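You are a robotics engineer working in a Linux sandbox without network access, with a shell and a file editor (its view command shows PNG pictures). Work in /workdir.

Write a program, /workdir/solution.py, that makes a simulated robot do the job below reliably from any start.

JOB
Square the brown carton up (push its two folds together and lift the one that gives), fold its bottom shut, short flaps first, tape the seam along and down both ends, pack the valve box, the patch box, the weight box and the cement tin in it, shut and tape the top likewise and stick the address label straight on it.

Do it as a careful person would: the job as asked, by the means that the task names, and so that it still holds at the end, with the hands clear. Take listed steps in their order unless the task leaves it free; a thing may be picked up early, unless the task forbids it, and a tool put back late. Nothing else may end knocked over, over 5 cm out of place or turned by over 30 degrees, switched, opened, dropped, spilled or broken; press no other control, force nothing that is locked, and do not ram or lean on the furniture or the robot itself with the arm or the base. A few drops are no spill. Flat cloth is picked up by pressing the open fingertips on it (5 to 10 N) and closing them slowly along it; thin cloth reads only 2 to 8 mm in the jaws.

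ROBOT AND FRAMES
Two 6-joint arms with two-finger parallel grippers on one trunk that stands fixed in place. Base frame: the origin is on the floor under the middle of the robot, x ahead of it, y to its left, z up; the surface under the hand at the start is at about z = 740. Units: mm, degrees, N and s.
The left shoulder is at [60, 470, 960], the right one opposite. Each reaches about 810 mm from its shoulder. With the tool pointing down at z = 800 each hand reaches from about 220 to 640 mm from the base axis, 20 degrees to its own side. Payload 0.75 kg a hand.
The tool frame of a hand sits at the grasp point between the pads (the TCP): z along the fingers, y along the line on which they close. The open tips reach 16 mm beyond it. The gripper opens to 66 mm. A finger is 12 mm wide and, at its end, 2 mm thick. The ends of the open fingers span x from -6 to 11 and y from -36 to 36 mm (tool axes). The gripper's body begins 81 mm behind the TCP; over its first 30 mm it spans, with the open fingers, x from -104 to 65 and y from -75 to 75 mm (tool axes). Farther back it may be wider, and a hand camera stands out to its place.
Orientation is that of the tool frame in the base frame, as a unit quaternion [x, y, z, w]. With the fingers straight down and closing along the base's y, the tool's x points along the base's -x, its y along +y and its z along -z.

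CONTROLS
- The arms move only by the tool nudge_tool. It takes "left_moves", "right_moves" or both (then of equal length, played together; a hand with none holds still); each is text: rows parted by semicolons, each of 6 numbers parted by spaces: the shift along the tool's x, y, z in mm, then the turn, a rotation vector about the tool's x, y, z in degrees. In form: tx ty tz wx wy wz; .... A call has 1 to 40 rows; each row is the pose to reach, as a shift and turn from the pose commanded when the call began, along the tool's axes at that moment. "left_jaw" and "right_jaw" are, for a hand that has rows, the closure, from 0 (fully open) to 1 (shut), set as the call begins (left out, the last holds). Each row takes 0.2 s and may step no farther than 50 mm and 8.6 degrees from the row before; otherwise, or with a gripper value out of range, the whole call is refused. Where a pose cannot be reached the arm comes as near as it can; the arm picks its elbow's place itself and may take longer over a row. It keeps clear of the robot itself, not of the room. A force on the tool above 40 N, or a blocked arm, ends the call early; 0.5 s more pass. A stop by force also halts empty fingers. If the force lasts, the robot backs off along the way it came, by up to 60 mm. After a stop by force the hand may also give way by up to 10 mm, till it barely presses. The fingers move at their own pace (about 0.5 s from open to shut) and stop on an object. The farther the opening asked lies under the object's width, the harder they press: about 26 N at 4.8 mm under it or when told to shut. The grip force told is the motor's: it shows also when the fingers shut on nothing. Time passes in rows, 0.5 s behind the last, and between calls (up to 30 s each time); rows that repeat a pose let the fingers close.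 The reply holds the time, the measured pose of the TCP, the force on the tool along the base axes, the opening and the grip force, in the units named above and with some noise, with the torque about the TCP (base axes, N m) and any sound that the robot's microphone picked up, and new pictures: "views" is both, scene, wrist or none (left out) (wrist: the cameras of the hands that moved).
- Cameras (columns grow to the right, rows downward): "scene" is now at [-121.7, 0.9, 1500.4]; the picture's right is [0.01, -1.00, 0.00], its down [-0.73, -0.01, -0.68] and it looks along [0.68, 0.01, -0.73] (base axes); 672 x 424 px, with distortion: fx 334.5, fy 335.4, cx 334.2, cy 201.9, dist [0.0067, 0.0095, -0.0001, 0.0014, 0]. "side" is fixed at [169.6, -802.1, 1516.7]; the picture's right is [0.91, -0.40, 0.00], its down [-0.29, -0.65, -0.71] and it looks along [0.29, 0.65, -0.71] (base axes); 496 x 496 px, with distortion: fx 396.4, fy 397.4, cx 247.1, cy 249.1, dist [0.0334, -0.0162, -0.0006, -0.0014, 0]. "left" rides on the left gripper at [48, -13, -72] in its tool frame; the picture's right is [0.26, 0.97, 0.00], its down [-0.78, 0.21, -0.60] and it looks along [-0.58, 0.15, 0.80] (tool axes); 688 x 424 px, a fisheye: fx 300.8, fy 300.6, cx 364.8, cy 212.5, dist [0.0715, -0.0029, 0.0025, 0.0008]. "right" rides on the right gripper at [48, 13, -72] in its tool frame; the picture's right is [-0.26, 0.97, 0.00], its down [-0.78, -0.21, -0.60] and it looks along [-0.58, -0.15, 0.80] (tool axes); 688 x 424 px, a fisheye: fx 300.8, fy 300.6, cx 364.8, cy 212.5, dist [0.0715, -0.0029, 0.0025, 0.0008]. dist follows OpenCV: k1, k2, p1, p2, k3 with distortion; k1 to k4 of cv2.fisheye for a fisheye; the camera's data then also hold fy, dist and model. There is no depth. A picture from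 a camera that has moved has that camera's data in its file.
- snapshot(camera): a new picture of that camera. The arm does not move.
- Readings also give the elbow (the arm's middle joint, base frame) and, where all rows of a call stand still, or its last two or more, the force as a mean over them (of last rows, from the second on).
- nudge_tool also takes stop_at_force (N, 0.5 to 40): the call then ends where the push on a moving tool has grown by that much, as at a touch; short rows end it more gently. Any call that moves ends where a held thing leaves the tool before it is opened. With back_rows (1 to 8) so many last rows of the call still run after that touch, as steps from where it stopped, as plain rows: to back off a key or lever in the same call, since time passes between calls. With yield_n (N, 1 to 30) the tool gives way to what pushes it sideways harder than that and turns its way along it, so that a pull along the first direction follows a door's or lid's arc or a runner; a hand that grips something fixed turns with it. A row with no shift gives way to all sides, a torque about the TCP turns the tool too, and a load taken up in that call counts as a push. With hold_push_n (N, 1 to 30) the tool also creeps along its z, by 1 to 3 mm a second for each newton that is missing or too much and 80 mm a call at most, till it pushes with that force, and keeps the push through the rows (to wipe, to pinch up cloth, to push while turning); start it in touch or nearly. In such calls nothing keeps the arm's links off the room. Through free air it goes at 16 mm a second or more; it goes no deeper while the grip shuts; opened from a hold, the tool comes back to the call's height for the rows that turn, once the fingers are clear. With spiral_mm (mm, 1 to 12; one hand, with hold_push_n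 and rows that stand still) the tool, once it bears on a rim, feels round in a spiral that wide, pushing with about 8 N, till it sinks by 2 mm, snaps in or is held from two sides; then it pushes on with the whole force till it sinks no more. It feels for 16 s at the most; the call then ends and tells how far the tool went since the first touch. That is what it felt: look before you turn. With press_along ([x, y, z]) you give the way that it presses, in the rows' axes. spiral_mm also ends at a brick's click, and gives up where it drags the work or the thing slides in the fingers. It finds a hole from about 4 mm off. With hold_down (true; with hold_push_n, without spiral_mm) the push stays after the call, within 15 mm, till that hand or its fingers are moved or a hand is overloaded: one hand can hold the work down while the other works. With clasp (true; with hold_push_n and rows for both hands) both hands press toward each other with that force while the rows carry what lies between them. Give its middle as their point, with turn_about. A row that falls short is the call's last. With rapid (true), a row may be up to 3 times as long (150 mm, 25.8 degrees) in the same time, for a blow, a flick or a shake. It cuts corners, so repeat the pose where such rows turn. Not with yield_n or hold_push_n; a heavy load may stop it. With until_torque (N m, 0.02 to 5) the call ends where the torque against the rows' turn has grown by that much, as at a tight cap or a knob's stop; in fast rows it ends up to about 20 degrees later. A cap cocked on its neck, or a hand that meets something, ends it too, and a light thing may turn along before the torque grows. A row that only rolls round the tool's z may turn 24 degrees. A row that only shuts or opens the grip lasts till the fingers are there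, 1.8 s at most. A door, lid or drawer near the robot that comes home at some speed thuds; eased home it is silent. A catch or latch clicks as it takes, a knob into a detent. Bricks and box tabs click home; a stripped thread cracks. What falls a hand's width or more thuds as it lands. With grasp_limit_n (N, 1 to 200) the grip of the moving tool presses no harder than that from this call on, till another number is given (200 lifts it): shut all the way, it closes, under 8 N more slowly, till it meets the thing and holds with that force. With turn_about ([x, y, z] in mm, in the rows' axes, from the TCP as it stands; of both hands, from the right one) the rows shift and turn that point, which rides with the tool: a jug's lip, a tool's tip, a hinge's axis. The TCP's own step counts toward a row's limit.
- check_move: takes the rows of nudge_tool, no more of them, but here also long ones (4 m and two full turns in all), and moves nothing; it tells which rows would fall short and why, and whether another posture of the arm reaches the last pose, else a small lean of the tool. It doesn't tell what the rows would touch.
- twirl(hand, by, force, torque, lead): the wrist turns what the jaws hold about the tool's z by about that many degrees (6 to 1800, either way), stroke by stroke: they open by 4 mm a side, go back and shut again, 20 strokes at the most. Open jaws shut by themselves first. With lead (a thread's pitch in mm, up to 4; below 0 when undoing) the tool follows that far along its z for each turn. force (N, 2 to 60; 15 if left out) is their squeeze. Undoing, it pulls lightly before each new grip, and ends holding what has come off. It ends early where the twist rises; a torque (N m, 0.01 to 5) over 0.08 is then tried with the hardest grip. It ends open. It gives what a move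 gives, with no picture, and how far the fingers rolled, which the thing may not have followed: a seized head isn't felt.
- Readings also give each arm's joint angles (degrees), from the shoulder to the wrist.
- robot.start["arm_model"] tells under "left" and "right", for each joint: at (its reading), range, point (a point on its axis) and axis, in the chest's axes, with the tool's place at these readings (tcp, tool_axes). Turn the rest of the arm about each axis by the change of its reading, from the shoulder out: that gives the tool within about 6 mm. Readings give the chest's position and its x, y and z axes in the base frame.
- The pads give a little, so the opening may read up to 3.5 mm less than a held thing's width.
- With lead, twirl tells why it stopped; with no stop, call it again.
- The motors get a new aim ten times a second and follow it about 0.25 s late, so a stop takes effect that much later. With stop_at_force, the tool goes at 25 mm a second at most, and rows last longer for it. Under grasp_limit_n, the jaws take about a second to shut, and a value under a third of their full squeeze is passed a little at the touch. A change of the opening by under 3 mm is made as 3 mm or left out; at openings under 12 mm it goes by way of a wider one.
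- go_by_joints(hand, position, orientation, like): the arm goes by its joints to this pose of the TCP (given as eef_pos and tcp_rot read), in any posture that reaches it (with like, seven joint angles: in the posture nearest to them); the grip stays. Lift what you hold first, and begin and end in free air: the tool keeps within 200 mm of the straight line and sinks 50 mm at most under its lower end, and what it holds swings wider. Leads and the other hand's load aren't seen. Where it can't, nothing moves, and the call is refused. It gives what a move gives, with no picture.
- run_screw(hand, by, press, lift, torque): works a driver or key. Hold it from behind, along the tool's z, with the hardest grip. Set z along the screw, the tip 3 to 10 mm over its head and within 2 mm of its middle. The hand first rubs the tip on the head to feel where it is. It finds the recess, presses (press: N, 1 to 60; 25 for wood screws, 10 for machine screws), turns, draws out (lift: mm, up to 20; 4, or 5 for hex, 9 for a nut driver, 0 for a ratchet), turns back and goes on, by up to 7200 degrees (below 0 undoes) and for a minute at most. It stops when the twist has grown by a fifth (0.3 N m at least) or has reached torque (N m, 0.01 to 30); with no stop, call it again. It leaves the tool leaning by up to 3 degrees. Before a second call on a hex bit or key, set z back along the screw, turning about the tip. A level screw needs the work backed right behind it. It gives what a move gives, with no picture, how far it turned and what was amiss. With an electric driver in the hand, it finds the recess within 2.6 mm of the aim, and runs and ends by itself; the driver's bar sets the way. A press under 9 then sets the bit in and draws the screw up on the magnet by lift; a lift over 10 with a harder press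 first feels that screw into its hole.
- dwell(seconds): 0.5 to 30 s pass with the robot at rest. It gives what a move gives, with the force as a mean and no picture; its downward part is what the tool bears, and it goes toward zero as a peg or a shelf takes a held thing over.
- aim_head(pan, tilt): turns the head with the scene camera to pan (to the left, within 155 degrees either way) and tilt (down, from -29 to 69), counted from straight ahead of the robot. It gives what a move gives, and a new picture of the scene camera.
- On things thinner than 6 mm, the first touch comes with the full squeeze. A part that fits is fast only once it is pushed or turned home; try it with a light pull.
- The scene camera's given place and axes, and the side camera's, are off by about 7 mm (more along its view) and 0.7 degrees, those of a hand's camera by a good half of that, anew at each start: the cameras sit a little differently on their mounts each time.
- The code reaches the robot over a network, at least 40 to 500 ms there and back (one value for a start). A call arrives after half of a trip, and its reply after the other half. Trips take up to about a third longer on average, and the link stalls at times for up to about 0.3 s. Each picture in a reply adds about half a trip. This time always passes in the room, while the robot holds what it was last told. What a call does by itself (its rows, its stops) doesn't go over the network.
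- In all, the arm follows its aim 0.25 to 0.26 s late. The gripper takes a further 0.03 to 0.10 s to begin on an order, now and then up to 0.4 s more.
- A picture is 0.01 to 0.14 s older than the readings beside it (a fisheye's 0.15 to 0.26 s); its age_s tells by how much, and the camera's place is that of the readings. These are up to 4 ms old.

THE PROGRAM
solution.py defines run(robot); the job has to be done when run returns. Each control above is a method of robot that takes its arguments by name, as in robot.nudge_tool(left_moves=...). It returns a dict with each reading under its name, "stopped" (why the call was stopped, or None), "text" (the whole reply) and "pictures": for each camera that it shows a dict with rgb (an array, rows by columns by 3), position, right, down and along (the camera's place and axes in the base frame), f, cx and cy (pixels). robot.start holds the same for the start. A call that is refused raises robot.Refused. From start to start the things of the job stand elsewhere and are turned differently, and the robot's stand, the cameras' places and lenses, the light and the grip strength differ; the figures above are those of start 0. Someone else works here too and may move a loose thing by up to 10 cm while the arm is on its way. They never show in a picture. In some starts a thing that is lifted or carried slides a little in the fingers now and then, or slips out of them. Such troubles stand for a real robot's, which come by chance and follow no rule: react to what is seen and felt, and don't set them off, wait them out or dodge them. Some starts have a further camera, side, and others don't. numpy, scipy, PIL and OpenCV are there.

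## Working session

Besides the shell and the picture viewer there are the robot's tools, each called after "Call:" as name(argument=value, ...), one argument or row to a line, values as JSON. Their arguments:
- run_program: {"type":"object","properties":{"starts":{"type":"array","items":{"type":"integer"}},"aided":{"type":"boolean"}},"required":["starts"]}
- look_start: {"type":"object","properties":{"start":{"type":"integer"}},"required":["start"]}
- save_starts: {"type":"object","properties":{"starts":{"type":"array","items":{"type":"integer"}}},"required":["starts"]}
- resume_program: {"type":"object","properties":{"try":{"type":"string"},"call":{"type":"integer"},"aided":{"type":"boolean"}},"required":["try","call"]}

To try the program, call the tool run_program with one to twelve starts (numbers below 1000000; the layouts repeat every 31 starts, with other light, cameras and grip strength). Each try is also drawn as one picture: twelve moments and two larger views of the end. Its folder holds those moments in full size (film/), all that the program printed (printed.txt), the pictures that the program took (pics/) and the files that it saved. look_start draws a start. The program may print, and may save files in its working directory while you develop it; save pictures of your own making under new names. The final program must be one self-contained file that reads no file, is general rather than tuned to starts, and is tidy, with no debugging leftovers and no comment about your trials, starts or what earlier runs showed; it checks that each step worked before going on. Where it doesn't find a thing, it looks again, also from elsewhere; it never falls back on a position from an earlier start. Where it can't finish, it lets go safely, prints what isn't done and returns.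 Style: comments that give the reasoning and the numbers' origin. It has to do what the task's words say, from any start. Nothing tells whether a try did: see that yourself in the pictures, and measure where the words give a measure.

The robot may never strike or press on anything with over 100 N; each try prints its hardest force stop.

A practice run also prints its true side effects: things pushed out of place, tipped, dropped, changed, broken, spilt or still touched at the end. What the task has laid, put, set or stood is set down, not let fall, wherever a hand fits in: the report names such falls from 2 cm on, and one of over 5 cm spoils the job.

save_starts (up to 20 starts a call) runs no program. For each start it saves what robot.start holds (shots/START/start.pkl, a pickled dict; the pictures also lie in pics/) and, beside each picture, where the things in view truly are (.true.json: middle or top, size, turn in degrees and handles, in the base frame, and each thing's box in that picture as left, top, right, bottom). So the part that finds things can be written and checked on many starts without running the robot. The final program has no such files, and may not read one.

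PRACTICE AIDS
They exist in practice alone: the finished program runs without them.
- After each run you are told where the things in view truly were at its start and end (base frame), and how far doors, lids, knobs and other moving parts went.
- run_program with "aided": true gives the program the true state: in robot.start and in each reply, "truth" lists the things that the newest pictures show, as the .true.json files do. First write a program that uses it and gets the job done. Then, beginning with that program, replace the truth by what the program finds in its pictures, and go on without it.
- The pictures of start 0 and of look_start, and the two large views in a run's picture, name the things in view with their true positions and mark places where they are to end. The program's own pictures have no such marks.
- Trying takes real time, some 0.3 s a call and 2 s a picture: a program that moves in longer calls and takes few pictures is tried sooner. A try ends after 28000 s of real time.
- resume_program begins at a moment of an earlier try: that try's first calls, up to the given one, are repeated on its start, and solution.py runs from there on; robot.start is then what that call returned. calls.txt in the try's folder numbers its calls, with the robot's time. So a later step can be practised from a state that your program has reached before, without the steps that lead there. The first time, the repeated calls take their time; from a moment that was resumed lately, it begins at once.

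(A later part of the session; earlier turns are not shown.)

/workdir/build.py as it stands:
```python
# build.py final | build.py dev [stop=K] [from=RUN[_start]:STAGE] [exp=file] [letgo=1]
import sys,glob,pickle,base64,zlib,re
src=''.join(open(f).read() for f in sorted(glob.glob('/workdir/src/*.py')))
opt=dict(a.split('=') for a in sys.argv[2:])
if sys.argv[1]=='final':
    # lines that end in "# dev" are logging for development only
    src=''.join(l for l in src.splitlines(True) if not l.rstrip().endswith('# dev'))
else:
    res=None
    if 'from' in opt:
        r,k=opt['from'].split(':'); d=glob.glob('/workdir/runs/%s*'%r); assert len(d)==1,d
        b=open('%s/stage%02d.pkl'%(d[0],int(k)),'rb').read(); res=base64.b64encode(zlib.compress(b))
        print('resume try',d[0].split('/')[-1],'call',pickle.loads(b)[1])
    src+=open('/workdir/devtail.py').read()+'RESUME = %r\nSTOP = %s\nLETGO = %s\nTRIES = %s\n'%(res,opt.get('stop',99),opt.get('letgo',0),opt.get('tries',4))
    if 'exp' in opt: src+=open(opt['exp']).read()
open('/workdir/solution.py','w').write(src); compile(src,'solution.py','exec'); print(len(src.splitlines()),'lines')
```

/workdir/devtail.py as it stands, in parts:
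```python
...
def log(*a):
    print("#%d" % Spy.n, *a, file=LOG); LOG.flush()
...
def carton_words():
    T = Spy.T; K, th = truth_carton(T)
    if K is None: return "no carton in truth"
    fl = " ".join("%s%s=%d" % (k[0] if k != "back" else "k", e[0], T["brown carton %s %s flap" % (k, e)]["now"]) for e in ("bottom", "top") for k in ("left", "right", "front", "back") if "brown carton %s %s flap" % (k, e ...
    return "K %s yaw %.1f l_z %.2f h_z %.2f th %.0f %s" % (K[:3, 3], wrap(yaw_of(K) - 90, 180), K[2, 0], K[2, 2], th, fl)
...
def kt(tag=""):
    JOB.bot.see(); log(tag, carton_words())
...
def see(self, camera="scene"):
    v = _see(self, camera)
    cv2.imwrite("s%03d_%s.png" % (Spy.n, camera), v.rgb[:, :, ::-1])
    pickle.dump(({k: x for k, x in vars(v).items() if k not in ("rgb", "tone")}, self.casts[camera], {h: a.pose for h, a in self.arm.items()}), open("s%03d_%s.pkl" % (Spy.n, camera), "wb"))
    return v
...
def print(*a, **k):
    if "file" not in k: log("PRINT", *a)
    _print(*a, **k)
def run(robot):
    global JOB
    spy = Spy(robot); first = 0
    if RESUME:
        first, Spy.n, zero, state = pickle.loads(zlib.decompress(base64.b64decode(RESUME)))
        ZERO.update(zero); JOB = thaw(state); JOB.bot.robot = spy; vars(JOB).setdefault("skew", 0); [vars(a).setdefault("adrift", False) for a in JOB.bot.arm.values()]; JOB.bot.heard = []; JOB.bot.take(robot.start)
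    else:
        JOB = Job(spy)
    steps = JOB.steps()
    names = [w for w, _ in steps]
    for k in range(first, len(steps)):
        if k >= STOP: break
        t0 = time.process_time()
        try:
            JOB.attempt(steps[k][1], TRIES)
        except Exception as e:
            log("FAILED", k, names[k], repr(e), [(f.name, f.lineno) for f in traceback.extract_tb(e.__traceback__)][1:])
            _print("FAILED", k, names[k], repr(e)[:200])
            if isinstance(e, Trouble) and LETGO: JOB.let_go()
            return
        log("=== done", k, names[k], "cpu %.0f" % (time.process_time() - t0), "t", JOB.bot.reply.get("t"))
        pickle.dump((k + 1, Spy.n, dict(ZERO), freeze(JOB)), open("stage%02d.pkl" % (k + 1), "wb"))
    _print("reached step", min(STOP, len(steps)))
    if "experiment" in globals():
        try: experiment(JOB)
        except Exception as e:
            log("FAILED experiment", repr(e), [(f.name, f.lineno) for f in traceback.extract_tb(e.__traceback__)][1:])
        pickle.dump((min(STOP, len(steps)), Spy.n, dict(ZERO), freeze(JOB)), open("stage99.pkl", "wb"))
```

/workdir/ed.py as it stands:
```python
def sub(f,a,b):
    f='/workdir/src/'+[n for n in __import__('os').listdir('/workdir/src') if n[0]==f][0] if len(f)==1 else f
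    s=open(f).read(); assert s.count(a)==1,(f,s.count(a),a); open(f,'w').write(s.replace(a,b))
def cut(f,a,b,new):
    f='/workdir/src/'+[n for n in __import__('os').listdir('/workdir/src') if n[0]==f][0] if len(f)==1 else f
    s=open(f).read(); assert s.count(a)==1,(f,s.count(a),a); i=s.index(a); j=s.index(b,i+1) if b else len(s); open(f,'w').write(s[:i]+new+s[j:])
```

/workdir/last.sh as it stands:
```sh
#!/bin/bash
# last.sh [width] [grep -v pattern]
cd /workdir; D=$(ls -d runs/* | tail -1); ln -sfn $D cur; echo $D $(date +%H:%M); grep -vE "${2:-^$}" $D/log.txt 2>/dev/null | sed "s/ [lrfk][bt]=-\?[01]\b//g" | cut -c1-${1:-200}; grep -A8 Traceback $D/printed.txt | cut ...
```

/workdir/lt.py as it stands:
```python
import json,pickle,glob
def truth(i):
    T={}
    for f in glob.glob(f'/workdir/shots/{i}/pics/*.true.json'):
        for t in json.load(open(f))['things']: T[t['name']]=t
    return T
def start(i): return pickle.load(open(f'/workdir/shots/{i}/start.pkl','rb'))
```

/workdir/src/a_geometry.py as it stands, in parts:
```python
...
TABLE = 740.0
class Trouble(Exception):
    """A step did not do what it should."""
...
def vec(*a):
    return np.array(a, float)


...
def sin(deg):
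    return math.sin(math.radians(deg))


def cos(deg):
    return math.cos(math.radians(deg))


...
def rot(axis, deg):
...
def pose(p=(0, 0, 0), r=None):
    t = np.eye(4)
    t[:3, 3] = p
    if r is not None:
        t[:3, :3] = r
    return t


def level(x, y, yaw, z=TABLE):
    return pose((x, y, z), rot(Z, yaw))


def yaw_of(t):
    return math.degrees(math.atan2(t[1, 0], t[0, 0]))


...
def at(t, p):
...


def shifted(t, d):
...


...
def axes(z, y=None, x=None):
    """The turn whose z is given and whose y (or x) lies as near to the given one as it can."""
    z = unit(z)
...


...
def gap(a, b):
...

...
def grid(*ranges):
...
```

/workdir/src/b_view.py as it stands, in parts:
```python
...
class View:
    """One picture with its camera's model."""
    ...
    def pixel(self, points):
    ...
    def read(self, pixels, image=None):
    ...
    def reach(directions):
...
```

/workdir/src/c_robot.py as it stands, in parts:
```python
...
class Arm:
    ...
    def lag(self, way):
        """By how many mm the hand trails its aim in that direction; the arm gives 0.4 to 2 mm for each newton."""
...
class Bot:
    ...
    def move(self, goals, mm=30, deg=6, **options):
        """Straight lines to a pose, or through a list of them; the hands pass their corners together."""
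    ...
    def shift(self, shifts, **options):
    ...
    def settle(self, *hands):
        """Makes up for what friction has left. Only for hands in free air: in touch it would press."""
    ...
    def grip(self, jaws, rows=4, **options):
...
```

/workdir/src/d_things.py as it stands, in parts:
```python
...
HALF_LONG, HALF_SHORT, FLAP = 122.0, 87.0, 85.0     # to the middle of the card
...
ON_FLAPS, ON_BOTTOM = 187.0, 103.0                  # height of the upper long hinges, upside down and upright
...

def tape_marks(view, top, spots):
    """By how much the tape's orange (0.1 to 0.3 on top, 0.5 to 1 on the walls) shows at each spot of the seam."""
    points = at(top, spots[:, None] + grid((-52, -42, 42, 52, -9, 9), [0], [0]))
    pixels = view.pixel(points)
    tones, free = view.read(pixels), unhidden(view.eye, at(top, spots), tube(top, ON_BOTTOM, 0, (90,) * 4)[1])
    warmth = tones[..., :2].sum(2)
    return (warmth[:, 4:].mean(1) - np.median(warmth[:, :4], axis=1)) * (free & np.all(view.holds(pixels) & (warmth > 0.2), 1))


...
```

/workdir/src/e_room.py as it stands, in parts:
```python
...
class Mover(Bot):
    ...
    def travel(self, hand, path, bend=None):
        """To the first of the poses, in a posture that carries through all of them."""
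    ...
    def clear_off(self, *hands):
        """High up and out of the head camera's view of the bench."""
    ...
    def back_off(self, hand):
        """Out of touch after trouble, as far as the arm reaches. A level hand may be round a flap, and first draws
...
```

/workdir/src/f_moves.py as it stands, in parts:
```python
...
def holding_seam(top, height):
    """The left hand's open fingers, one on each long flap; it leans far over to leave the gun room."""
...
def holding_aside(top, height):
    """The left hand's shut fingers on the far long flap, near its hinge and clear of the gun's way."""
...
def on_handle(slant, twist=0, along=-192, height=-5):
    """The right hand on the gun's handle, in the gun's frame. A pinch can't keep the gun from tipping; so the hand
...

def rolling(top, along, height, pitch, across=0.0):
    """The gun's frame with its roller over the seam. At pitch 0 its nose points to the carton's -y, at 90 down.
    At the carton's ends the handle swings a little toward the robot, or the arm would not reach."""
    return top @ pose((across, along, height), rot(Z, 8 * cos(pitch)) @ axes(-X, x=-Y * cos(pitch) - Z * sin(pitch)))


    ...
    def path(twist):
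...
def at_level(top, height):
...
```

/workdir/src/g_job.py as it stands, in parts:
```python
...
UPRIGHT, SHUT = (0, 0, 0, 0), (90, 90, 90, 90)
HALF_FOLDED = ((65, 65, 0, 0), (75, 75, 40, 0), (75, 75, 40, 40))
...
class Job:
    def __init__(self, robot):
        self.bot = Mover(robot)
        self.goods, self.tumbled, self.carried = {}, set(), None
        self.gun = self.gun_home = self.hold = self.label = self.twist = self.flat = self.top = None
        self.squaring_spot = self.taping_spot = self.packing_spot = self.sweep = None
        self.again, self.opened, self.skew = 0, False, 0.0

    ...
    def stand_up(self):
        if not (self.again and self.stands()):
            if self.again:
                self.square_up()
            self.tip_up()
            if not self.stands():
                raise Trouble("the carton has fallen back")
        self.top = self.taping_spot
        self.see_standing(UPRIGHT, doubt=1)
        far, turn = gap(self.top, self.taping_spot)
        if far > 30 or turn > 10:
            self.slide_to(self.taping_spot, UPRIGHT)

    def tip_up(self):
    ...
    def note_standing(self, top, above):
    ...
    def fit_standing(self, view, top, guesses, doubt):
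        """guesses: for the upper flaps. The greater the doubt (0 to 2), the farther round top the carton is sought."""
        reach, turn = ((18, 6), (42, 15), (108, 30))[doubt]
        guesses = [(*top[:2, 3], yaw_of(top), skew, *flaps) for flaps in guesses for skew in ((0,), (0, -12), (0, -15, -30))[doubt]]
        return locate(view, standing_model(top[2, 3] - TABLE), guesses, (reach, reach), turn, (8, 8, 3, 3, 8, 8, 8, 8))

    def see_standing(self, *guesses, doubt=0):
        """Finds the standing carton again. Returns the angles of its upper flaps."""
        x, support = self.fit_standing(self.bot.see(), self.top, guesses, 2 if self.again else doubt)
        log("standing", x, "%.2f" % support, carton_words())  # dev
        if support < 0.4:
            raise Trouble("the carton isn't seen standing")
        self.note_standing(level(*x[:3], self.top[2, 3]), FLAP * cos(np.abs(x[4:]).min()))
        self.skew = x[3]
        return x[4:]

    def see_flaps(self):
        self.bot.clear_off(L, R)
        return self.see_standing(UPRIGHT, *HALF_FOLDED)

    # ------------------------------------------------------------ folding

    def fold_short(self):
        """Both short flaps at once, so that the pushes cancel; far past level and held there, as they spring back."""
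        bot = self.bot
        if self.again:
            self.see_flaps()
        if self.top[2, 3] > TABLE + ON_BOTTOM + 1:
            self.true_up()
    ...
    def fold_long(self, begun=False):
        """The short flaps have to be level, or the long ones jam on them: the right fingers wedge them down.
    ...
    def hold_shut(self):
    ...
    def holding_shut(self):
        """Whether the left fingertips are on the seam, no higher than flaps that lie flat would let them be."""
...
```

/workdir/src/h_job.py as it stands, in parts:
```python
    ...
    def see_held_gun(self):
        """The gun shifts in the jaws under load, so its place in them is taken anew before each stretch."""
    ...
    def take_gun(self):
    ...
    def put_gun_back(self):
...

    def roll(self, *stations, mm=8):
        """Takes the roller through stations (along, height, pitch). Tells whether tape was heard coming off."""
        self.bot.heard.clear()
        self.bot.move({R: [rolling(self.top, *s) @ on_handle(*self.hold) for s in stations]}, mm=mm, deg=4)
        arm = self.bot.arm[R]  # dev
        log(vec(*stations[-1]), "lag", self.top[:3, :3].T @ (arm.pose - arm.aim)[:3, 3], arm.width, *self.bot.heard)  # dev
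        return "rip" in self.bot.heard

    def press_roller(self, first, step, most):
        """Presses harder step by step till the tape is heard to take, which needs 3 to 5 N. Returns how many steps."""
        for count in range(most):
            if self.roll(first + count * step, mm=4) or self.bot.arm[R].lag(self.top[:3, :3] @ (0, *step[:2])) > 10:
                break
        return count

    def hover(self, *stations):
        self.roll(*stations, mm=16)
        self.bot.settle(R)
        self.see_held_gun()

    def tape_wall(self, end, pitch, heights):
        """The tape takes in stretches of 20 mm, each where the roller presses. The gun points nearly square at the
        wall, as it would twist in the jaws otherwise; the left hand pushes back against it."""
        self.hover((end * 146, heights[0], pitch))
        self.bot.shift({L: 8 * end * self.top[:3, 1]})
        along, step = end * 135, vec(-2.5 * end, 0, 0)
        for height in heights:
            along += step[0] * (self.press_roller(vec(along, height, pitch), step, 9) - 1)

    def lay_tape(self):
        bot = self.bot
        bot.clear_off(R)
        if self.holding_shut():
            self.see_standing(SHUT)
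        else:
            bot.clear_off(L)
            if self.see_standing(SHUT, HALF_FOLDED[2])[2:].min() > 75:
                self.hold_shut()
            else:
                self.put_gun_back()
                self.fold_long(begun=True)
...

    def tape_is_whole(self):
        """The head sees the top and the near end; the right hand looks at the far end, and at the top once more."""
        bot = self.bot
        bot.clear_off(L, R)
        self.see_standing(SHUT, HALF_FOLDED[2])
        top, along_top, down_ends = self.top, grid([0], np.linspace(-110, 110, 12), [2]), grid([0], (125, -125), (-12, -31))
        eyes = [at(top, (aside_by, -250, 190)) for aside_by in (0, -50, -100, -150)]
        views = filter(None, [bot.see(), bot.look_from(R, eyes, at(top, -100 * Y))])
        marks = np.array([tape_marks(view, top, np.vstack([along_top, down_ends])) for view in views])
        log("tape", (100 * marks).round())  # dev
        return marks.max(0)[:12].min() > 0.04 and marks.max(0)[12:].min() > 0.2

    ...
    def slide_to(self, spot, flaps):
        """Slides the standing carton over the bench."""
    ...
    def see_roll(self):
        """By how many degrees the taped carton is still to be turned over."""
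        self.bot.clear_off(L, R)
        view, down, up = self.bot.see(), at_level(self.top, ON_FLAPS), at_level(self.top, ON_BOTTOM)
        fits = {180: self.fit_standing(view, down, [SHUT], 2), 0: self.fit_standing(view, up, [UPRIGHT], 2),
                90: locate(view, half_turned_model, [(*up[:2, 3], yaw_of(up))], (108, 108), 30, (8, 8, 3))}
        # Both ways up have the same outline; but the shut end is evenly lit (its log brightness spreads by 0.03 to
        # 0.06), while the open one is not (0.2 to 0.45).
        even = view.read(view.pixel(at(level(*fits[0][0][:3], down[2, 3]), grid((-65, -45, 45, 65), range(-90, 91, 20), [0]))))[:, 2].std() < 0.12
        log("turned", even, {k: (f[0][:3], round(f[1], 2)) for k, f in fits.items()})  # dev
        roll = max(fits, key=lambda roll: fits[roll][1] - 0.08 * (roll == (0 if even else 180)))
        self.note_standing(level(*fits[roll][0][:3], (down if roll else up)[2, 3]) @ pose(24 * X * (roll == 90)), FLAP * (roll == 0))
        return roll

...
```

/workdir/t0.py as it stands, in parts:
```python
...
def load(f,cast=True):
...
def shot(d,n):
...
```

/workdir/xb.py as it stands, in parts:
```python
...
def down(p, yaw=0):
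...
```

```bash
cd /workdir; cat > t28.py <<'E'
exec(open('t0.py').read())
rows=[]
for d in sorted(glob.glob('runs/09[69]_*')+glob.glob('runs/10[0-4]_*')):
    if not os.path.exists(d+'/log.txt'): continue
    for l in open(d+'/log.txt'):
        m=re.match(r'#(\d+) standing \[(.*?)\] ([\d.]+) K \[(.*?)\] yaw (\S+) l_z \S+ h_z (\S+) th (\d+) (.*)',l)
        if not m: continue
        n=int(m[1]); x=np.array(m[2].split(),float); K=np.array(m[4].split(),float); hz=float(m[6])
        fl=dict(re.findall(r'(\w\w)=(-?\d+)',m[8])); e='b' if hz<0 else 't'
        tf=[int(fl.get(k+e,-99)) for k in 'lrfk']
        try: v=shot(d[5:]+'/..'*0,n) if False else None
        except: pass
        f=glob.glob(f'{d}/s{n:03d}_scene.pkl')
        if not f: continue
        w,cast,arms=pickle.load(open(f[0],'rb')); v=View.__new__(View); vars(v).update(w); v.rgb=cv2.imread(f[0][:-3]+'png')[:,:,::-1].copy()
        r,g,b=np.moveaxis(np.log(v.rgb.astype(np.float32)+4),2,0); v.tone=np.dstack([r-g,g-b,(r+g+b)/3])-cast
        top=level(*x[:3],TABLE+(ON_FLAPS if hz<0 else ON_BOTTOM))
        t=v.read(v.pixel(at(top,grid((-65,-45,45,65),range(-90,91,20),[0]))))
        rows.append((d[5:],n,hz,tf,x[4:].round(),t[:,2].std(),arms[L][2,3]<1000,x[:2]-K[:2],float(m[3])))
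for r in rows:
    if max(r[3][2:])>20 and not r[6]: print(r[0],r[1],r[2],r[3],r[4],'%.3f'%r[5],r[7],r[8])
print('open',np.percentile([r[5] for r in rows if max(r[3][2:])<=20 and not r[6]],[0,5,20,50,100]).round(3).tolist())
print('held err',np.array([r[7] for r in rows if r[6]]).T)
E
python3 t28.py | cut -c1-150
```

```text
099_start1 250 -1.0 [90, 90, 90, 90] [80. 90. 87. 77.] 0.060 [ 4.6 -1.1] 0.51
099_start1 257 -1.0 [90, 90, 90, 90] [80. 90. 88. 78.] 0.057 [ 4.7 -1.1] 0.51
099_start1 273 -1.0 [-99, 90, -99, 90] [82. 93. 74. 85.] 0.060 [4.9 0.2] 0.55
099_start1 531 1.0 [-99, 87, 52, 52] [83. 91. 30. 55.] 0.344 [ 5.5 -1.7] 0.6
099_start1 538 1.0 [-99, 87, 52, 52] [83. 90. 85. 69.] 0.421 [ 5.  -1.5] 0.58
099_start1 546 1.0 [-99, 87, 52, 52] [82. 77. 30. 56.] 0.399 [ 5.1 -1.7] 0.58
099_start1 644 1.0 [-99, 87, 52, 52] [82. 83. 84. 69.] 0.507 [ 5.3 -1.8] 0.54
099_start1 651 1.0 [-99, 87, 52, 52] [82. 91. 84. 69.] 0.487 [ 5.6 -1.8] 0.57
099_start1 659 1.0 [-99, 87, 52, 52] [82. 79. 31. 56.] 0.464 [ 5.9 -2.1] 0.58
099_start1 758 1.0 [-99, 87, 52, 52] [82. 90. 31. 56.] 0.549 [ 5.7 -2.2] 0.6
099_start1 771 1.0 [-99, 87, 52, 52] [82. 77. 31. 56.] 0.561 [ 5.5 -2. ] 0.57
099_start1 778 1.0 [-99, 87, 52, 52] [82. 90. 31. 56.] 0.536 [ 5.6 -2. ] 0.59
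099_start1 785 1.0 [-99, 87, 52, 52] [82. 89. 31. 56.] 0.525 [ 5.6 -2. ] 0.59
099_start1 882 1.0 [-99, 87, 52, 52] [82. 90. 86. 70.] 0.251 [ 5.1 -1.7] 0.61
099_start1 889 1.0 [-99, 87, 52, 52] [82. 98. 86. 70.] 0.261 [ 5.1 -1.8] 0.61
099_start1 897 1.0 [-99, 87, 52, 52] [83. 90. 53. 56.] 0.237 [ 5.6 -2. ] 0.63
099_start1 977 1.0 [-99, 87, 42, 52] [87. 91. 44. 53.] 1.278 [ 7.7 -2.3] 0.68
099_start1 984 1.0 [-99, 87, 42, 52] [87. 91. 44. 53.] 1.272 [ 7.6 -2.4] 0.68
099_start1 991 1.0 [-99, 87, 42, 52] [86. 91. 44. 52.] 1.256 [ 7.5 -2.2] 0.67
099_start2 260 -1.0 [90, 90, 90, 90] [80. 87. 90. 81.] 0.039 [4.6 0.8] 0.51
099_start2 267 -1.0 [90, 90, 90, 90] [80. 87. 90. 81.] 0.039 [4.7 0.7] 0.53
099_start2 282 -1.0 [-99, 90, -99, 90] [84. 89. 74. 86.] 0.044 [3.7 1. ] 0.6
099_start2 578 1.0 [-99, 90, 90, 90] [83. 82. 32. 48.] 0.030 [4.5 0.6] 0.57
099_start2 585 1.0 [-99, 90, 90, 90] [85. 84. 90. 82.] 0.031 [5.1 0.6] 0.53
099_start4 288 -1.0 [90, 90, 90, 90] [79. 88. 32. 48.] 0.031 [ 6.1 -4.6] 0.55
099_start4 295 -1.0 [90, 90, 90, 90] [78. 92. 93. 86.] 0.034 [ 5.8 -4.1] 0.52
099_start4 311 -1.0 [-99, 90, -99, 90] [85. 94. 74. 87.] 0.034 [ 7.  -4.4] 0.58
102_start2 267 -1.0 [90, 90, 90, 90] [80. 87. 90. 81.] 0.039 [4.6 0.8] 0.52
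102_start2 291 -1.0 [-99, 90, -99, 90] [84. 87. 88. 86.] 0.043 [4. 1.] 0.57
104_start13 287 -1.0 [90, 90, 90, 90] [80. 91. 89. 80.] 0.037 [-5.3 -3.8] 0.55
104_start13 294 -1.0 [90, 90, 90, 90] [80. 90. 89. 80.] 0.038 [-5.4 -3.7] 0.54
104_start13 311 -1.0 [-99, 90, 90, 90] [84. 89. 83. 86.] 0.040 [-5.6 -2.6] 0.56
104_start13 573 1.0 [-99, 90, 90, 90] [85. 80. 31. 49.] 0.025 [-6.2 -3.7] 0.54
104_start13 673 1.0 [-99, 90, 90, 90] [85. 81. 31. 49.] 0.026 [-6.2 -3.9] 0.55
104_start13 680 1.0 [90, 90, 90, 90] [86. 81. 89. 80.] 0.027 [-6. -4.] 0.53
104_start13 712 1.0 [-99, 90, 90, 90] [87. 88. 89. 80.] 0.136 [-6.  -4.2] 0.58
104_start17 274 -1.0 [90, 90, 90, 90] [79. 82. 33. 44.] 0.019 [ 2.9 -0.9] 0.51
104_start17 281 -1.0 [90, 90, 90, 90] [79. 90. 89. 82.] 0.021 [ 2.4 -0.8] 0.5
104_start17 297 -1.0 [-99, 90, -99, 90] [83. 86. 74. 86.] 0.024 [ 0.5 -0.4] 0.54
104_start17 547 1.0 [-99, 90, 90, 90] [82. 81. 32. 46.] 0.022 [ 2.1 -0.3] 0.51
104_start17 656 1.0 [-99, 90, 90, 90] [82. 82. 32. 45.] 0.022 [ 2.5 -0.1] 0.52
104_start2 285 -1.0 [90, 90, 90, 90] [80. 86. 32. 49.] 0.040 [3.5 0.4] 0.56
104_start2 292 -1.0 [90, 90, 90, 90] [80. 88. 91. 80.] 0.040 [3.4 0.4] 0.54
104_start2 308 -1.0 [-99, 90, 90, 90] [84. 88. 93. 87.] 0.045 [3.5 0.5] 0.51
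104_start4 281 -1.0 [90, 90, 90, 90] [80. 87. 32. 50.] 0.032 [ 6.4 -4.2] 0.56
104_start4 288 -1.0 [90, 90, 90, 90] [78. 92. 92. 85.] 0.035 [ 6.  -3.8] 0.52
104_start4 305 -1.0 [-99, 90, -99, 90] [85. 89. 92. 86.] 0.036 [ 7. -4.] 0.52
104_start4 592 1.0 [-99, 90, 90, 90] [83. 87. 32. 46.] 0.020 [ 6.1 -4.3] 0.54
104_start4 599 1.0 [-99, 90, 90, 90] [83. 89. 94. 85.] 0.020 [ 5.5 -3.4] 0.52
104_start4 631 1.0 [-99, 90, 90, 90] [89. 88. 94. 86.] 0.128 [ 5.2 -3.5] 0.56
open [0.313, 0.318, 0.4, 0.585, 1.057]
held err [[ 2.9  5.4  4.8  4.1  4.4  4.5 -5.2 -5.9  2.1  2.   3.   3.9 11.7  5.3  5.2]
 [-1.9 -1.8 -2.2  1.3  0.8 -3.2 -3.5 -3.3 -0.7 -0.1  1.2  0.9 -9.  -3.1 -2.9]]
```

```bash
cd /workdir; cat > /tmp/e.py <<'E'
from ed import *
sub('d','''def tape_marks(view, top, spots):''','''def looks_shut(view, top):
    """A shut end is evenly lit (its log brightness spreads by 0.02 to 0.06), while an open one is not (0.2 or more)."""
    return view.read(view.pixel(at(top, grid((-65, -45, 45, 65), range(-90, 91, 20), [0]))))[:, 2].std() < 0.14


def tape_marks(view, top, spots):''')
cut('h','''        # Both ways up have the same outline; but''','''        log("turned"''','''        # Both ways up have much the same outline, so the light on the upper end has a say.
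        even = looks_shut(view, level(*fits[0][0][:3], down[2, 3]))
''')
sub('f','''    At the carton's ends the handle swings a little toward the robot, or the arm would not reach."""
    return top @ pose((across, along, height), rot(Z, 8 * cos(pitch)) @ axes(-X, x=-Y * cos(pitch) - Z * sin(pitch)))''',
'''    At the carton's ends the handle swings a little toward the robot, or the arm would not reach. Low at the far end,
    the gun also banks, which lifts the hand's mount over the robot's stand."""
    bank = np.interp(pitch, (12, 55), (10, 0)) * (top[2, 3] < TABLE + ON_FLAPS - 1)
    return top @ pose((0, along, height), rot(Z, 8 * cos(pitch)) @ axes(-X, x=-Y * cos(pitch) - Z * sin(pitch)) @ rot(X, -bank))''')
sub('f','def rolling(top, along, height, pitch, across=0.0):','def rolling(top, along, height, pitch):')
cut('g','''    def see_standing(self, *guesses, doubt=0):''','''    # ------------------------------------------------------------ folding''','''    def see_standing(self, *guesses, doubt=None):
        """Finds the standing carton again. Returns the angles of its upper flaps."""
        view = self.bot.see()
        x, support = self.fit_standing(view, self.top, guesses, 2 * bool(self.again) if doubt is None else doubt)
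        log("standing", x, "%.2f" % support, carton_words())  # dev
        if support < 0.4 and doubt != 2:
            return self.see_standing(*guesses, doubt=2)
        if support < 0.4:
            raise Trouble("the carton isn't seen standing")
        top = level(*x[:3], self.top[2, 3])
        self.skew, self.shut = x[3], looks_shut(view, top)
        flaps = vec(*SHUT) if self.shut else x[4:]
        self.note_standing(top, FLAP * cos(np.abs(flaps).min()))
        return flaps

    def see_flaps(self, *guesses):
        """As see_standing, with the hands clear. A carton that is off its place for folding and taping is put there."""
        self.bot.clear_off(L, R)
        flaps = self.see_standing(*guesses or (UPRIGHT, *HALF_FOLDED, SHUT))
        if np.any(gap(self.top, self.taping_spot) > vec(35, 10)):
            self.put_gun_back()
            self.slide_to(self.taping_spot, flaps)
        return flaps

''')
sub('g','''        self.see_standing(UPRIGHT, doubt=1)
        far, turn = gap(self.top, self.taping_spot)
        if far > 30 or turn > 10:
            self.slide_to(self.taping_spot, UPRIGHT)
''','''        self.see_standing(UPRIGHT, doubt=1)
        self.see_flaps(UPRIGHT)
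''')
sub('g','self.again, self.opened, self.skew = 0, False, 0.0','self.again, self.opened, self.shut, self.skew = 0, False, False, 0.0')
sub('g','''        guesses = [(*top[:2, 3], yaw_of(top), skew, *flaps) for flaps in guesses for skew in ((0,), (0, -12), (0, -15, -30))[doubt]]
''','''        # Once it is taped, it stays square.
        skews = ((0,), (0, -12), (0, -15, -30))[doubt * (self.gun_home is None)]
        guesses = [(*top[:2, 3], yaw_of(top), skew, *flaps) for flaps in guesses for skew in skews]
''')
E
python3 /tmp/e.py; grep -n "see_standing\|see_flaps\|taping_spot" src/*.py
```

```text
src/g_job.py:23:        self.squaring_spot = self.taping_spot = self.packing_spot = self.sweep = None
src/g_job.py:135:        return margin if margin < 0 else min(margin, self.margin({R: standing_path(lying, self.taping_spot)}, names))
src/g_job.py:158:        self.taping_spot = level(max(378, front + 95), -182, 40, TABLE + ON_FLAPS)
src/g_job.py:176:        balls += [carton_balls(blend(self.taping_spot, shifted(self.packing_spot, 84 * Z), s), ON_FLAPS, 0) for s in (0, 0.5, 1)]
src/g_job.py:422:        standing, lying = self.fit_standing(view, self.taping_spot, [UPRIGHT], 2)[1], self.fit_lying(view, [0])[1]
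src/g_job.py:433:        self.top = self.taping_spot
src/g_job.py:434:        self.see_standing(UPRIGHT, doubt=1)
src/g_job.py:435:        self.see_flaps(UPRIGHT)
src/g_job.py:439:        path = standing_path(self.top, self.taping_spot)
src/g_job.py:450:        self.note_standing(self.taping_spot, FLAP)
src/g_job.py:464:    def see_standing(self, *guesses, doubt=None):
src/g_job.py:470:            return self.see_standing(*guesses, doubt=2)
src/g_job.py:479:    def see_flaps(self, *guesses):
src/g_job.py:480:        """As see_standing, with the hands clear. A carton that is off its place for folding and taping is put there."""
src/g_job.py:482:        flaps = self.see_standing(*guesses or (UPRIGHT, *HALF_FOLDED, SHUT))
src/g_job.py:483:        if np.any(gap(self.top, self.taping_spot) > vec(35, 10)):
src/g_job.py:485:            self.slide_to(self.taping_spot, flaps)
src/g_job.py:494:            self.see_flaps()
src/g_job.py:508:        if self.see_standing(HALF_FOLDED[0])[:2].min() < 45:
src/g_job.py:517:            flaps = self.see_flaps()
src/h_job.py:142:            self.see_standing(SHUT)
src/h_job.py:145:            if self.see_standing(SHUT, HALF_FOLDED[2])[2:].min() > 75:
src/h_job.py:179:        self.see_standing(SHUT, HALF_FOLDED[2])
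src/h_job.py:236:            self.see_flaps()
src/h_job.py:245:            self.see_standing(flaps, doubt=1)
src/h_job.py:310:        self.slide_to(shifted(self.taping_spot, max(0, 400 - self.taping_spot[0, 3]) * X), UPRIGHT)
src/h_job.py:375:            self.see_standing(SHUT)
src/h_job.py:396:        self.see_standing(SHUT)
```

```bash
cd /workdir; for d in runs/104_start* runs/099_start[124]; do echo == $d; grep -E "^#[0-9]+ \[ *-?(35|110)\. .* 90\.\] lag" $d/log.txt | sed "s/  */ /g" | cut -c1-90; done | head -60
```

```text
== runs/104_start13
#256 [-35. 2. 90.] lag [-2.6 -0.4 10.9] 21.8 rip rip
#261 [110. 2. 90.] lag [-1.5 -2.7 8.9] 21.8 rip rip rip rip
#536 [-35. 2. 90.] lag [-0.2 0.2 10.1] 21.8 rip rip
#541 [110. 2. 90.] lag [ 2.3 -1.3 9.3] 21.8 rip rip rip
#641 [-35. 6. 90.] lag [-0.6 0.4 5.9] 21.8 rip rip
#646 [110. 6. 90.] lag [ 0.5 -1.1 6.1] 21.8 rip rip rip rip
== runs/104_start17
#242 [-35. 4. 90.] lag [-2.2 -0.1 7.8] 21.8 rip rip
#247 [110. 4. 90.] lag [-1.2 -2.5 8.4] 21.8 rip rip rip
#509 [-35. 4. 90.] lag [-1. -1.5 7.7] 21.8 rip rip
#514 [110. 4. 90.] lag [ 1.1 -1.4 8.8] 21.8 rip rip rip rip
#616 [-35. 2. 90.] lag [-1.2 -0.1 9.3] 21.8 rip rip
#621 [110. 2. 90.] lag [ 1.6 -1.9 10.6] 21.8 rip rip rip rip
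#723 [-35. 8. 90.] lag [-0.6 -0.5 4.4] 22.0 rip rip
#728 [110. 8. 90.] lag [-0.2 -1.2 4.8] 21.8 rip rip rip rip
== runs/104_start2
#253 [-35. 4. 90.] lag [-2.5 -0.5 10.5] 21.6 rip rip
#258 [110. 4. 90.] lag [-0.5 -1.8 10.1] 21.6 rip rip rip
#612 [-35. -2. 90.] lag [ -3.1 -19.2 -2.7] 27.1 rip
#618 [110. -2. 90.] lag [ -0.7 -14.3 -5.7] 25.0
== runs/104_start4
#249 [-35. -2. 90.] lag [-3.3 0. 9.2] 21.8 rip rip
#254 [110. -2. 90.] lag [-1.3 -0.9 9.6] 21.8 rip rip rip rip
#558 [-35. 0. 90.] lag [-1. -0.8 7.5] 21.8 rip rip
#563 [110. 0. 90.] lag [0.5 1. 7.4] 21.8 rip rip rip
== runs/099_start1
#216 [-35. 6. 90.] lag [-3.6 -0.1 8.6] 21.8 rip rip
#221 [110. 6. 90.] lag [-0.2 -0.9 7.8] 21.8 rip rip rip rip
#498 [-35. 10. 90.] lag [-2.7 1.8 8.9] 21.8
#503 [110. 10. 90.] lag [-3.7 1.5 11.1] 21.8 snap
#611 [-35. 10. 90.] lag [-3.3 2.1 9.1] 21.8
#616 [110. 10. 90.] lag [-5.2 2.4 11.5] 21.8
#724 [-35. 10. 90.] lag [-3.4 0.4 9.3] 21.8
#729 [110. 10. 90.] lag [-3.5 0.7 12.3] 21.8 snap
#850 [-35. 10. 90.] lag [-2.4 0.6 8.5] 21.8
#855 [110. 10. 90.] lag [-3.9 1.7 12.3] 21.8 snap
== runs/099_start2
#226 [-35. 2. 90.] lag [-1.5 -1.2 11.7] 21.8 rip rip
#231 [110. 2. 90.] lag [-0.5 -2.2 11.9] 21.8 rip rip rip rip
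#545 [-35. 4. 90.] lag [-2.8 -1.1 7.7] 21.8 rip rip
#550 [110. 4. 90.] lag [-1.9 -1.7 9.5] 21.8 rip rip rip
== runs/099_start4
#257 [-35. 0. 90.] lag [-2.3 0.6 7.2] 21.8 rip rip
#262 [110. 0. 90.] lag [-0.7 -1.8 7.5] 21.8 rip rip rip
```

```bash
cd /workdir; cat > /tmp/e.py <<'E'
from ed import *
sub('g','''    def see_flaps(self, *guesses):''','''    def see_flaps(self, *guesses, doubt=None):''')
sub('g','''*HALF_FOLDED, SHUT))
        if np.any''','''*HALF_FOLDED, SHUT), doubt=doubt)
        if np.any''')
sub('g','''        self.see_standing(UPRIGHT, doubt=1)
        self.see_flaps(UPRIGHT)
''','''        self.see_flaps(UPRIGHT, doubt=1)
''')
sub('h','''        self.slide_to(shifted(self.taping_spot, max(0, 400 - self.taping_spot[0, 3]) * X), UPRIGHT)
''','''        self.taping_spot = at_level(shifted(self.taping_spot, max(0, 400 - self.taping_spot[0, 3]) * X), ON_BOTTOM)
        self.slide_to(self.taping_spot, UPRIGHT)
''')
cut('h','''    def roll(self, *stations, mm=8):''','''    def tape_is_whole''','''    def roll(self, *stations, mm=8):
        """Takes the roller through stations (along, height, pitch). Tells whether tape was heard coming off."""
        bot, arm = self.bot, self.bot.arm[R]
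        bot.heard.clear()
        bot.move({R: [rolling(self.top, *s) @ on_handle(*self.hold) for s in stations]}, mm=mm, deg=4)
        log(vec(*stations[-1]), "lag", self.top[:3, :3].T @ (arm.pose - arm.aim)[:3, 3], arm.width, *self.bot.heard)  # dev
        # As the handle twists in the jaws it pries them open, by 3 mm at 10 degrees.
        if arm.width > arm.load_width + 3:
            raise Trouble("the tape gun has caught on something")
        return "rip" in bot.heard

    def press_roller(self, first, step, most):
        """Presses harder step by step till the tape is heard to take, which needs 3 to 5 N. Returns that station."""
        for station in (first + count * step for count in range(most)):
            if self.roll(station, mm=4) or self.bot.arm[R].lag(self.top[:3, :3] @ (0, *step[:2])) > 10:
                break
        return station

    def hover(self, *stations):
        self.roll(*stations, mm=16)
        self.bot.settle(R)
        self.see_held_gun()

    def tape_wall(self, end, pitch, heights):
        """The tape takes in stretches of 20 mm, each where the roller presses. The gun points nearly square at the
        wall, as it would twist in the jaws otherwise; the left hand pushes back against it. Returns where it took."""
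        self.hover((end * 146, heights[0], pitch))
        self.bot.shift({L: 8 * end * self.top[:3, 1]})
        along = end * 132.5
        for height in heights:
            along = self.press_roller(vec(along + 2.5 * end, height, pitch), vec(-2.5 * end, 0, 0), 9)[0]
        return along

    def tape_along(self, height, stops):
        for along in stops:
            self.roll((along, height, 90))
            # It rolls freely with under 3 mm of lag.
            if self.bot.arm[R].lag(self.top[:3, 1]) > 8:
                raise Trouble("the roller is caught")

    def hold_for_taping(self):
        if self.holding_shut():
            self.see_standing(SHUT, doubt=0)
        if not self.holding_shut():
            self.bot.back_off(L)
            self.see_flaps(SHUT, HALF_FOLDED[2])
            if self.shut:
                self.hold_shut()
            else:
                self.put_gun_back()
                self.fold_long(begun=True)

    def lay_tape(self):
        bot = self.bot
        bot.clear_off(R)
        self.hold_for_taping()
        if bot.arm[R].load is None:
            self.take_gun()
        route = [(-200, 20, 135), (-150, -26, 153), (-113, 35, 90), (110, 0, 90), (146, -6, 12), (120, -28, 12), (160, 110, 70)]
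        bot.travel(R, [rolling(self.top, *s) @ on_handle(*self.hold) for s in route], 1)
        bot.move({L: holding_seam(self.top, -55)}, mm=8)
        self.see_held_gun()
        # If the carton is where it was seen, the tape takes at -130 or before.
        beyond = max(0, 130 + self.tape_wall(-1, 153, (-26, -6)))
        top = self.top = self.top @ pose(beyond * ("rip" in bot.heard) * Y)
        self.hover((-150, 5, 150), (-140, 38, 115), (-113, 35, 90))
        height = self.press_roller(vec(-113, 14, 90), vec(0, -2, 0), 12)[1] - 4
        self.tape_along(height, (-113, -95, -35))
        # The roller holds the flaps while the left hand changes over.
        bot.shift({L: 110 * Z}, mm=15)
        bot.grip({L: 0}, 1)
        bot.travel(L, [holding_aside(top, 50), holding_aside(top, -40)])
        bot.move({L: holding_aside(top, -40)}, mm=8)
        self.tape_along(height, (35, 110))
        self.roll((120, 30, 85), (146, 20, 55), mm=12)
        self.tape_wall(1, 12, (-6, -26))
        kt("taped")  # dev
        # Drawn away from the carton, the tape parts at the blade.
        self.roll((146, -24, 22), (158, 0, 50), (160, 110, 70), mm=12)
        bot.shift({L: 100 * Z}, mm=15)
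        bot.clear_off(L)

''')
sub('h','''        self.see_standing(SHUT, HALF_FOLDED[2])
        top, along_top''','''        self.see_standing(SHUT, HALF_FOLDED[2])
        if not self.shut:
            return False
        top, along_top''')
E
python3 /tmp/e.py; sed -i 's/vars(JOB).setdefault("skew", 0);/vars(JOB).setdefault("skew", 0); vars(JOB).setdefault("shut", False); first > 14 and setattr(JOB, "taping_spot", at_level(shifted(JOB.taping_spot, max(0, 400 - JOB.taping_spot[0, 3]) * X), ON_BOTTOM));/' devtail.py; python3 build.py dev from=104_start17:17 tries=2; cat dryall.sh
```

```text
resume try 104_start17 call 472
2631 lines
#!/bin/bash
cd /workdir
python3 dry.py $1 $(seq 0 15) > /tmp/d1.txt 2>&1 & python3 dry.py $1 $(seq 16 30) > /tmp/d2.txt 2>&1; wait
cat /tmp/d1.txt /tmp/d2.txt | sed "s/(look: [^)]*) //" > /tmp/d.txt
grep -v calls /tmp/d.txt | sed 's/, [0-9]*)/)/g' | sort | uniq -c | sort -rn | cut -c1-200 | head -${2:-20}
grep calls /tmp/d.txt | sed 's/.*worst//; s/ [0-9]*s$//' | sort | uniq -c | sort -k2 | head -8
```

Call:
resume_program(
  try="104_start17",
  call=472,
  aided=true,
)

```text
start 17: the program ran to its end; ended at 1200 s after 110 calls; force stops 0; side effects: none; picture: runs/105_start17/film.png
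truly, at the start (base frame, mm): brown carton middle [390.0, -215.0, 742.0], turned -90.0 degrees; valve box middle [311.0, -38.0, 761.0], turned -73.0 degrees; brown carton inside top [345.0, -215.0, 828.0], turned -90.0 degrees; patch box middle [297.0, 122.0, 756.0], turned 121.0 degrees; weight box middle [468.0, 155.0, 757.0], turned -7.0 degrees; cement tin middle [388.0, -56.0, 766.0], turned -10.0 degrees; address label middle [505.0, 30.0, 815.0], turned -90.0 degrees; brown carton back wall middle [390.0, -385.0, 752.0], turned to 178.0 degrees (shut 90.0, open 0.0); brown carton back top flap middle [484.0, -385.0, 752.0], turned to 0.0 degrees (shut 90.0, open 0.0); brown carton front top flap middle [484.0, -215.0, 742.0], turned to 0.0 degrees (shut 90.0, open 0.0); brown carton left wall middle [390.0, -180.0, 749.0], turned to 2.0 degrees (shut 90.0, open 0.0); brown carton left top flap middle [480.0, -180.0, 749.0], turned to 0.0 degrees (shut 90.0, open 0.0); brown carton right wall middle [390.0, -420.0, 745.0], turned to 2.0 degrees (shut 90.0, open 0.0); label feeder middle [531.0, 30.0, 777.0], turned -90.0 degrees; brown carton right top flap middle [480.0, -420.0, 745.0], turned to -0.0 degrees (shut 90.0, open 0.0); brown carton back bottom flap middle [296.0, -385.0, 752.0], turned to 0.0 degrees (shut 90.0, open 0.0)
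truly, at the end (base frame, mm): brown carton middle [463.0, -136.0, 792.0], turned -53.0 degrees; valve box middle [460.0, -204.0, 768.0], turned -58.0 degrees; brown carton inside top [393.0, -188.0, 748.0], turned -53.0 degrees; patch box middle [402.0, -135.0, 763.0], turned -53.0 degrees; weight box middle [347.0, -186.0, 764.0], turned -52.0 degrees; address label middle [429.0, -165.0, 845.0], turned -143.0 degrees; brown carton right top flap middle [441.0, -253.0, 839.0], turned to 90.0 degrees (shut 90.0, open 0.0); brown carton back top flap middle [361.0, -218.0, 843.0], turned to 90.1 degrees (shut 90.0, open 0.0); brown carton front top flap middle [428.0, -162.0, 843.0], turned to 90.3 degrees (shut 90.0, open 0.0); brown carton right wall middle [467.0, -287.0, 792.0], turned to 88.3 degrees (shut 90.0, open 0.0)
truly, parts that move: brown carton back wall turns from 90 (shut) to 0 (open) degrees: 178 at the start, 45.5 to 178 on the way, 91.7 at the end; brown carton back top flap turns from 90 (shut) to 0 (open) degrees: 0 at the start, 0 to 90.3 on the way, 90.1 at the end; brown carton front top flap turns from 90 (shut) to 0 (open) degrees: 0 at the start, -0.9 to 90.3 on the way, 90.3 at the end; brown carton left wall turns from 90 (shut) to 0 (open) degrees: 2 at the start, 2 to 134.5 on the way, 88.3 at the end; brown carton left top flap turns from 90 (shut) to 0 (open) degrees: 0 at the start, 0 to 111 on the way, 90 at the end; brown carton right wall turns from 90 (shut) to 0 (open) degrees: 2 at the start, 2 to 134.5 on the way, 88.3 at the end; brown carton right top flap turns from 90 (shut) to 0 (open) degrees: -0 at the start, -0.1 to 116.7 on the way, 90 at the end; brown carton back bottom flap turns from 90 (shut) to 0 (open) degrees: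 0 at the start, -0.5 to 90.3 on the way, 90 at the end
reached step 21
```

```bash
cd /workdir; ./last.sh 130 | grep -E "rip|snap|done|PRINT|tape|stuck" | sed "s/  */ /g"
```

```text
#497 nudge_tool heard: rip
#497 [-132.5 -26. 153. ] lag [-2.1 -2.2 -3.3] 22.0 rip
#499 nudge_tool heard: rip
#499 [-132.5 -6. 153. ] lag [-3. -2. -4.5] 22.0 rip
#507 nudge_tool heard: rip
#507 [-113. 8. 90.] lag [0.9 0.3 3.5] 22.0 rip
#509 nudge_tool heard: rip
#509 [-95. 4. 90.] lag [-0.6 -0.3 7.1] 21.8 rip
#510 nudge_tool heard: rip, rip
#510 [-35. 4. 90.] lag [-0.1 -0.7 7.7] 21.8 rip rip
#515 nudge_tool heard: rip
#515 [35. 4. 90.] lag [-1.5 -0.6 8. ] 21.8 rip
#516 nudge_tool heard: rip, rip
#516 [110. 4. 90.] lag [ 0.5 -1.8 8.1] 21.8 rip rip
#524 nudge_tool heard: rip
#524 [132.5 -6. 12. ] lag [ 0. 4. -4.3] 21.8 rip
#527 nudge_tool heard: rip
#527 [130. -26. 12.] lag [-0.3 5.7 0.7] 21.8 rip
#528 taped K [ 394.5 -190.6 792.3] yaw 36.5 l_z 0.00 h_z 1.00 th 88 lb=89 fb=90 kb=90 lt=90 rt=90 ft=90 kt=90
#529 nudge_tool heard: snap
#529 [160. 110. 70.] lag [ 0. 1.7 -8.5] 21.8 snap
#531 === done 17 tape the top cpu 5 t 1079.4
#547 tape [[ 11. 14. 13. 12. 13. 12. 13. 13. 14. 14. 13. 11. 88. 75. 0. 0.]
#547 === done 18 put the gun back and check the top's tape cpu 2 t None
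#578 === done 19 stick the label on cpu 1 t 1193.1
#582 stuck [1.4 0. ] 1.1507094265814857 {'name': 'address label', 'centre': [429.0, -165.0, 845.0], 'size': [76.0, 114.0, 0.0], 'y
#582 === done 20 check the label cpu 0 t None
```

View /workdir/runs/105_start17/film.png

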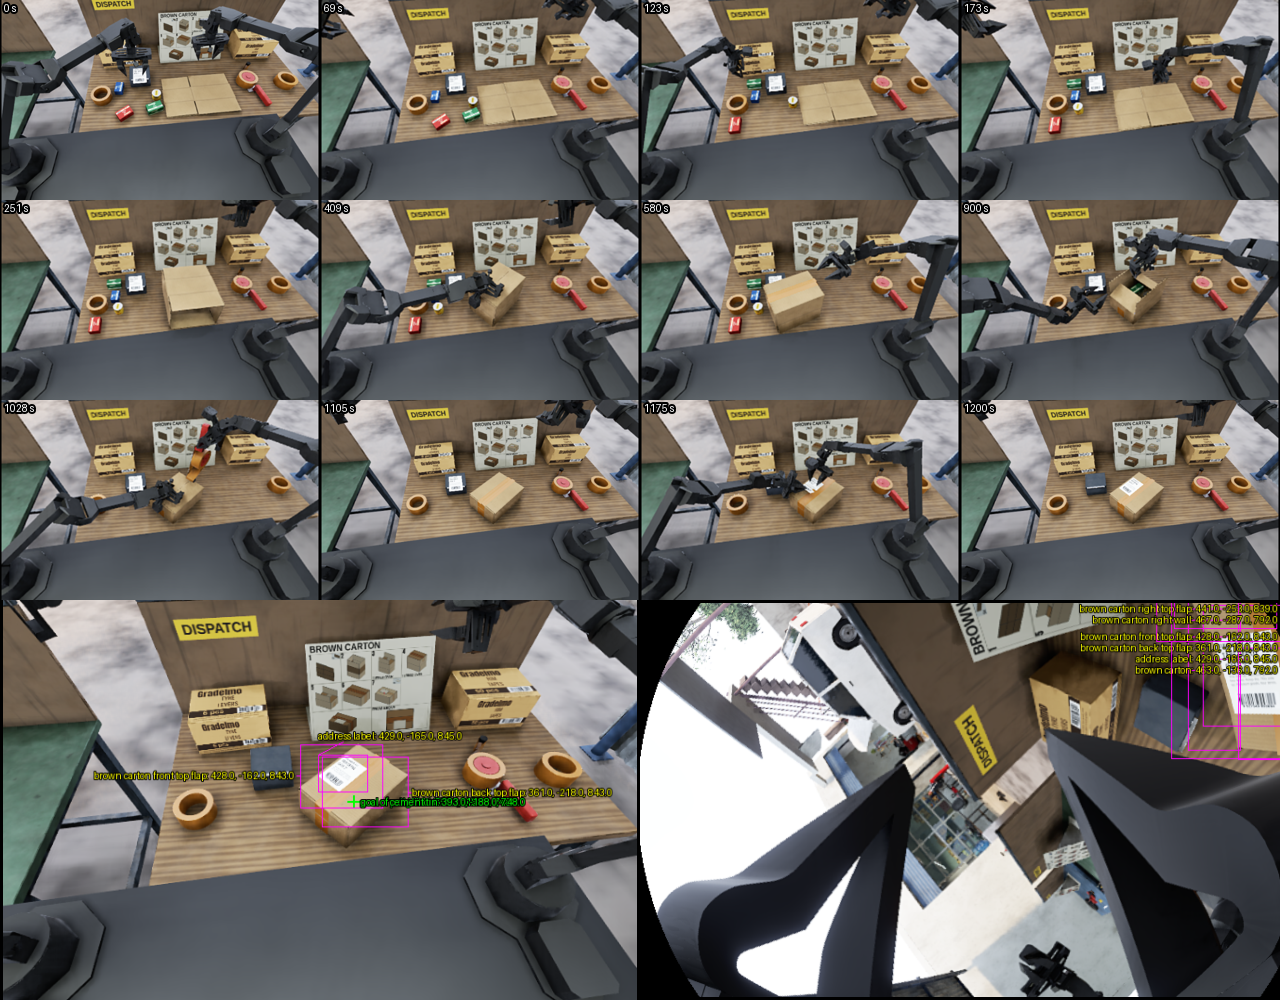

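```bash
cd /workdir; time ./dryall.sh; python3 build.py final; python3 lint.py
```

```text
    120 again: the roller is caught [('lay_tape'), ('tape_along')]
      4 again: no room to square the carton up [('make_room'), ('plan')]
      1 9 FAILED tape the bottom the roller is caught
      1 8 FAILED make room no room to square the carton up
      1 7 FAILED tape the bottom the roller is caught
      1 6 FAILED tape the bottom the roller is caught
      1 5 FAILED tape the bottom the roller is caught
      1 4 FAILED tape the bottom the roller is caught
      1 30 FAILED tape the bottom the roller is caught
      1 3 FAILED tape the bottom the roller is caught
      1 29 FAILED tape the bottom the roller is caught
      1 28 FAILED tape the bottom the roller is caught
      1 27 FAILED tape the bottom the roller is caught
      1 26 FAILED tape the bottom the roller is caught
      1 25 FAILED tape the bottom the roller is caught
      1 24 FAILED tape the bottom the roller is caught
      1 23 FAILED tape the bottom the roller is caught
      1 22 FAILED tape the bottom the roller is caught
      1 21 FAILED tape the bottom the roller is caught
      1 20 FAILED tape the bottom the roller is caught
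      1  (3, 'left', ['make_room', 'take'])
      1  (3, 'left', ['recover', 'back_off'])
      1  (39, 'left', ['<lambda>', 'back_off'])
      1  (4, 'left', ['make_room', 'set_down'])
      1  (6, 'left', ['make_room', 'set_down'])
      2  (6, 'left', ['recover', 'back_off'])
      1  (7, 'left', ['make_room', 'set_down'])
      2  (7, 'left', ['recover', 'back_off'])
2469 lines
real	2m47.301s
user	5m20.438s
sys	0m1.383s
```

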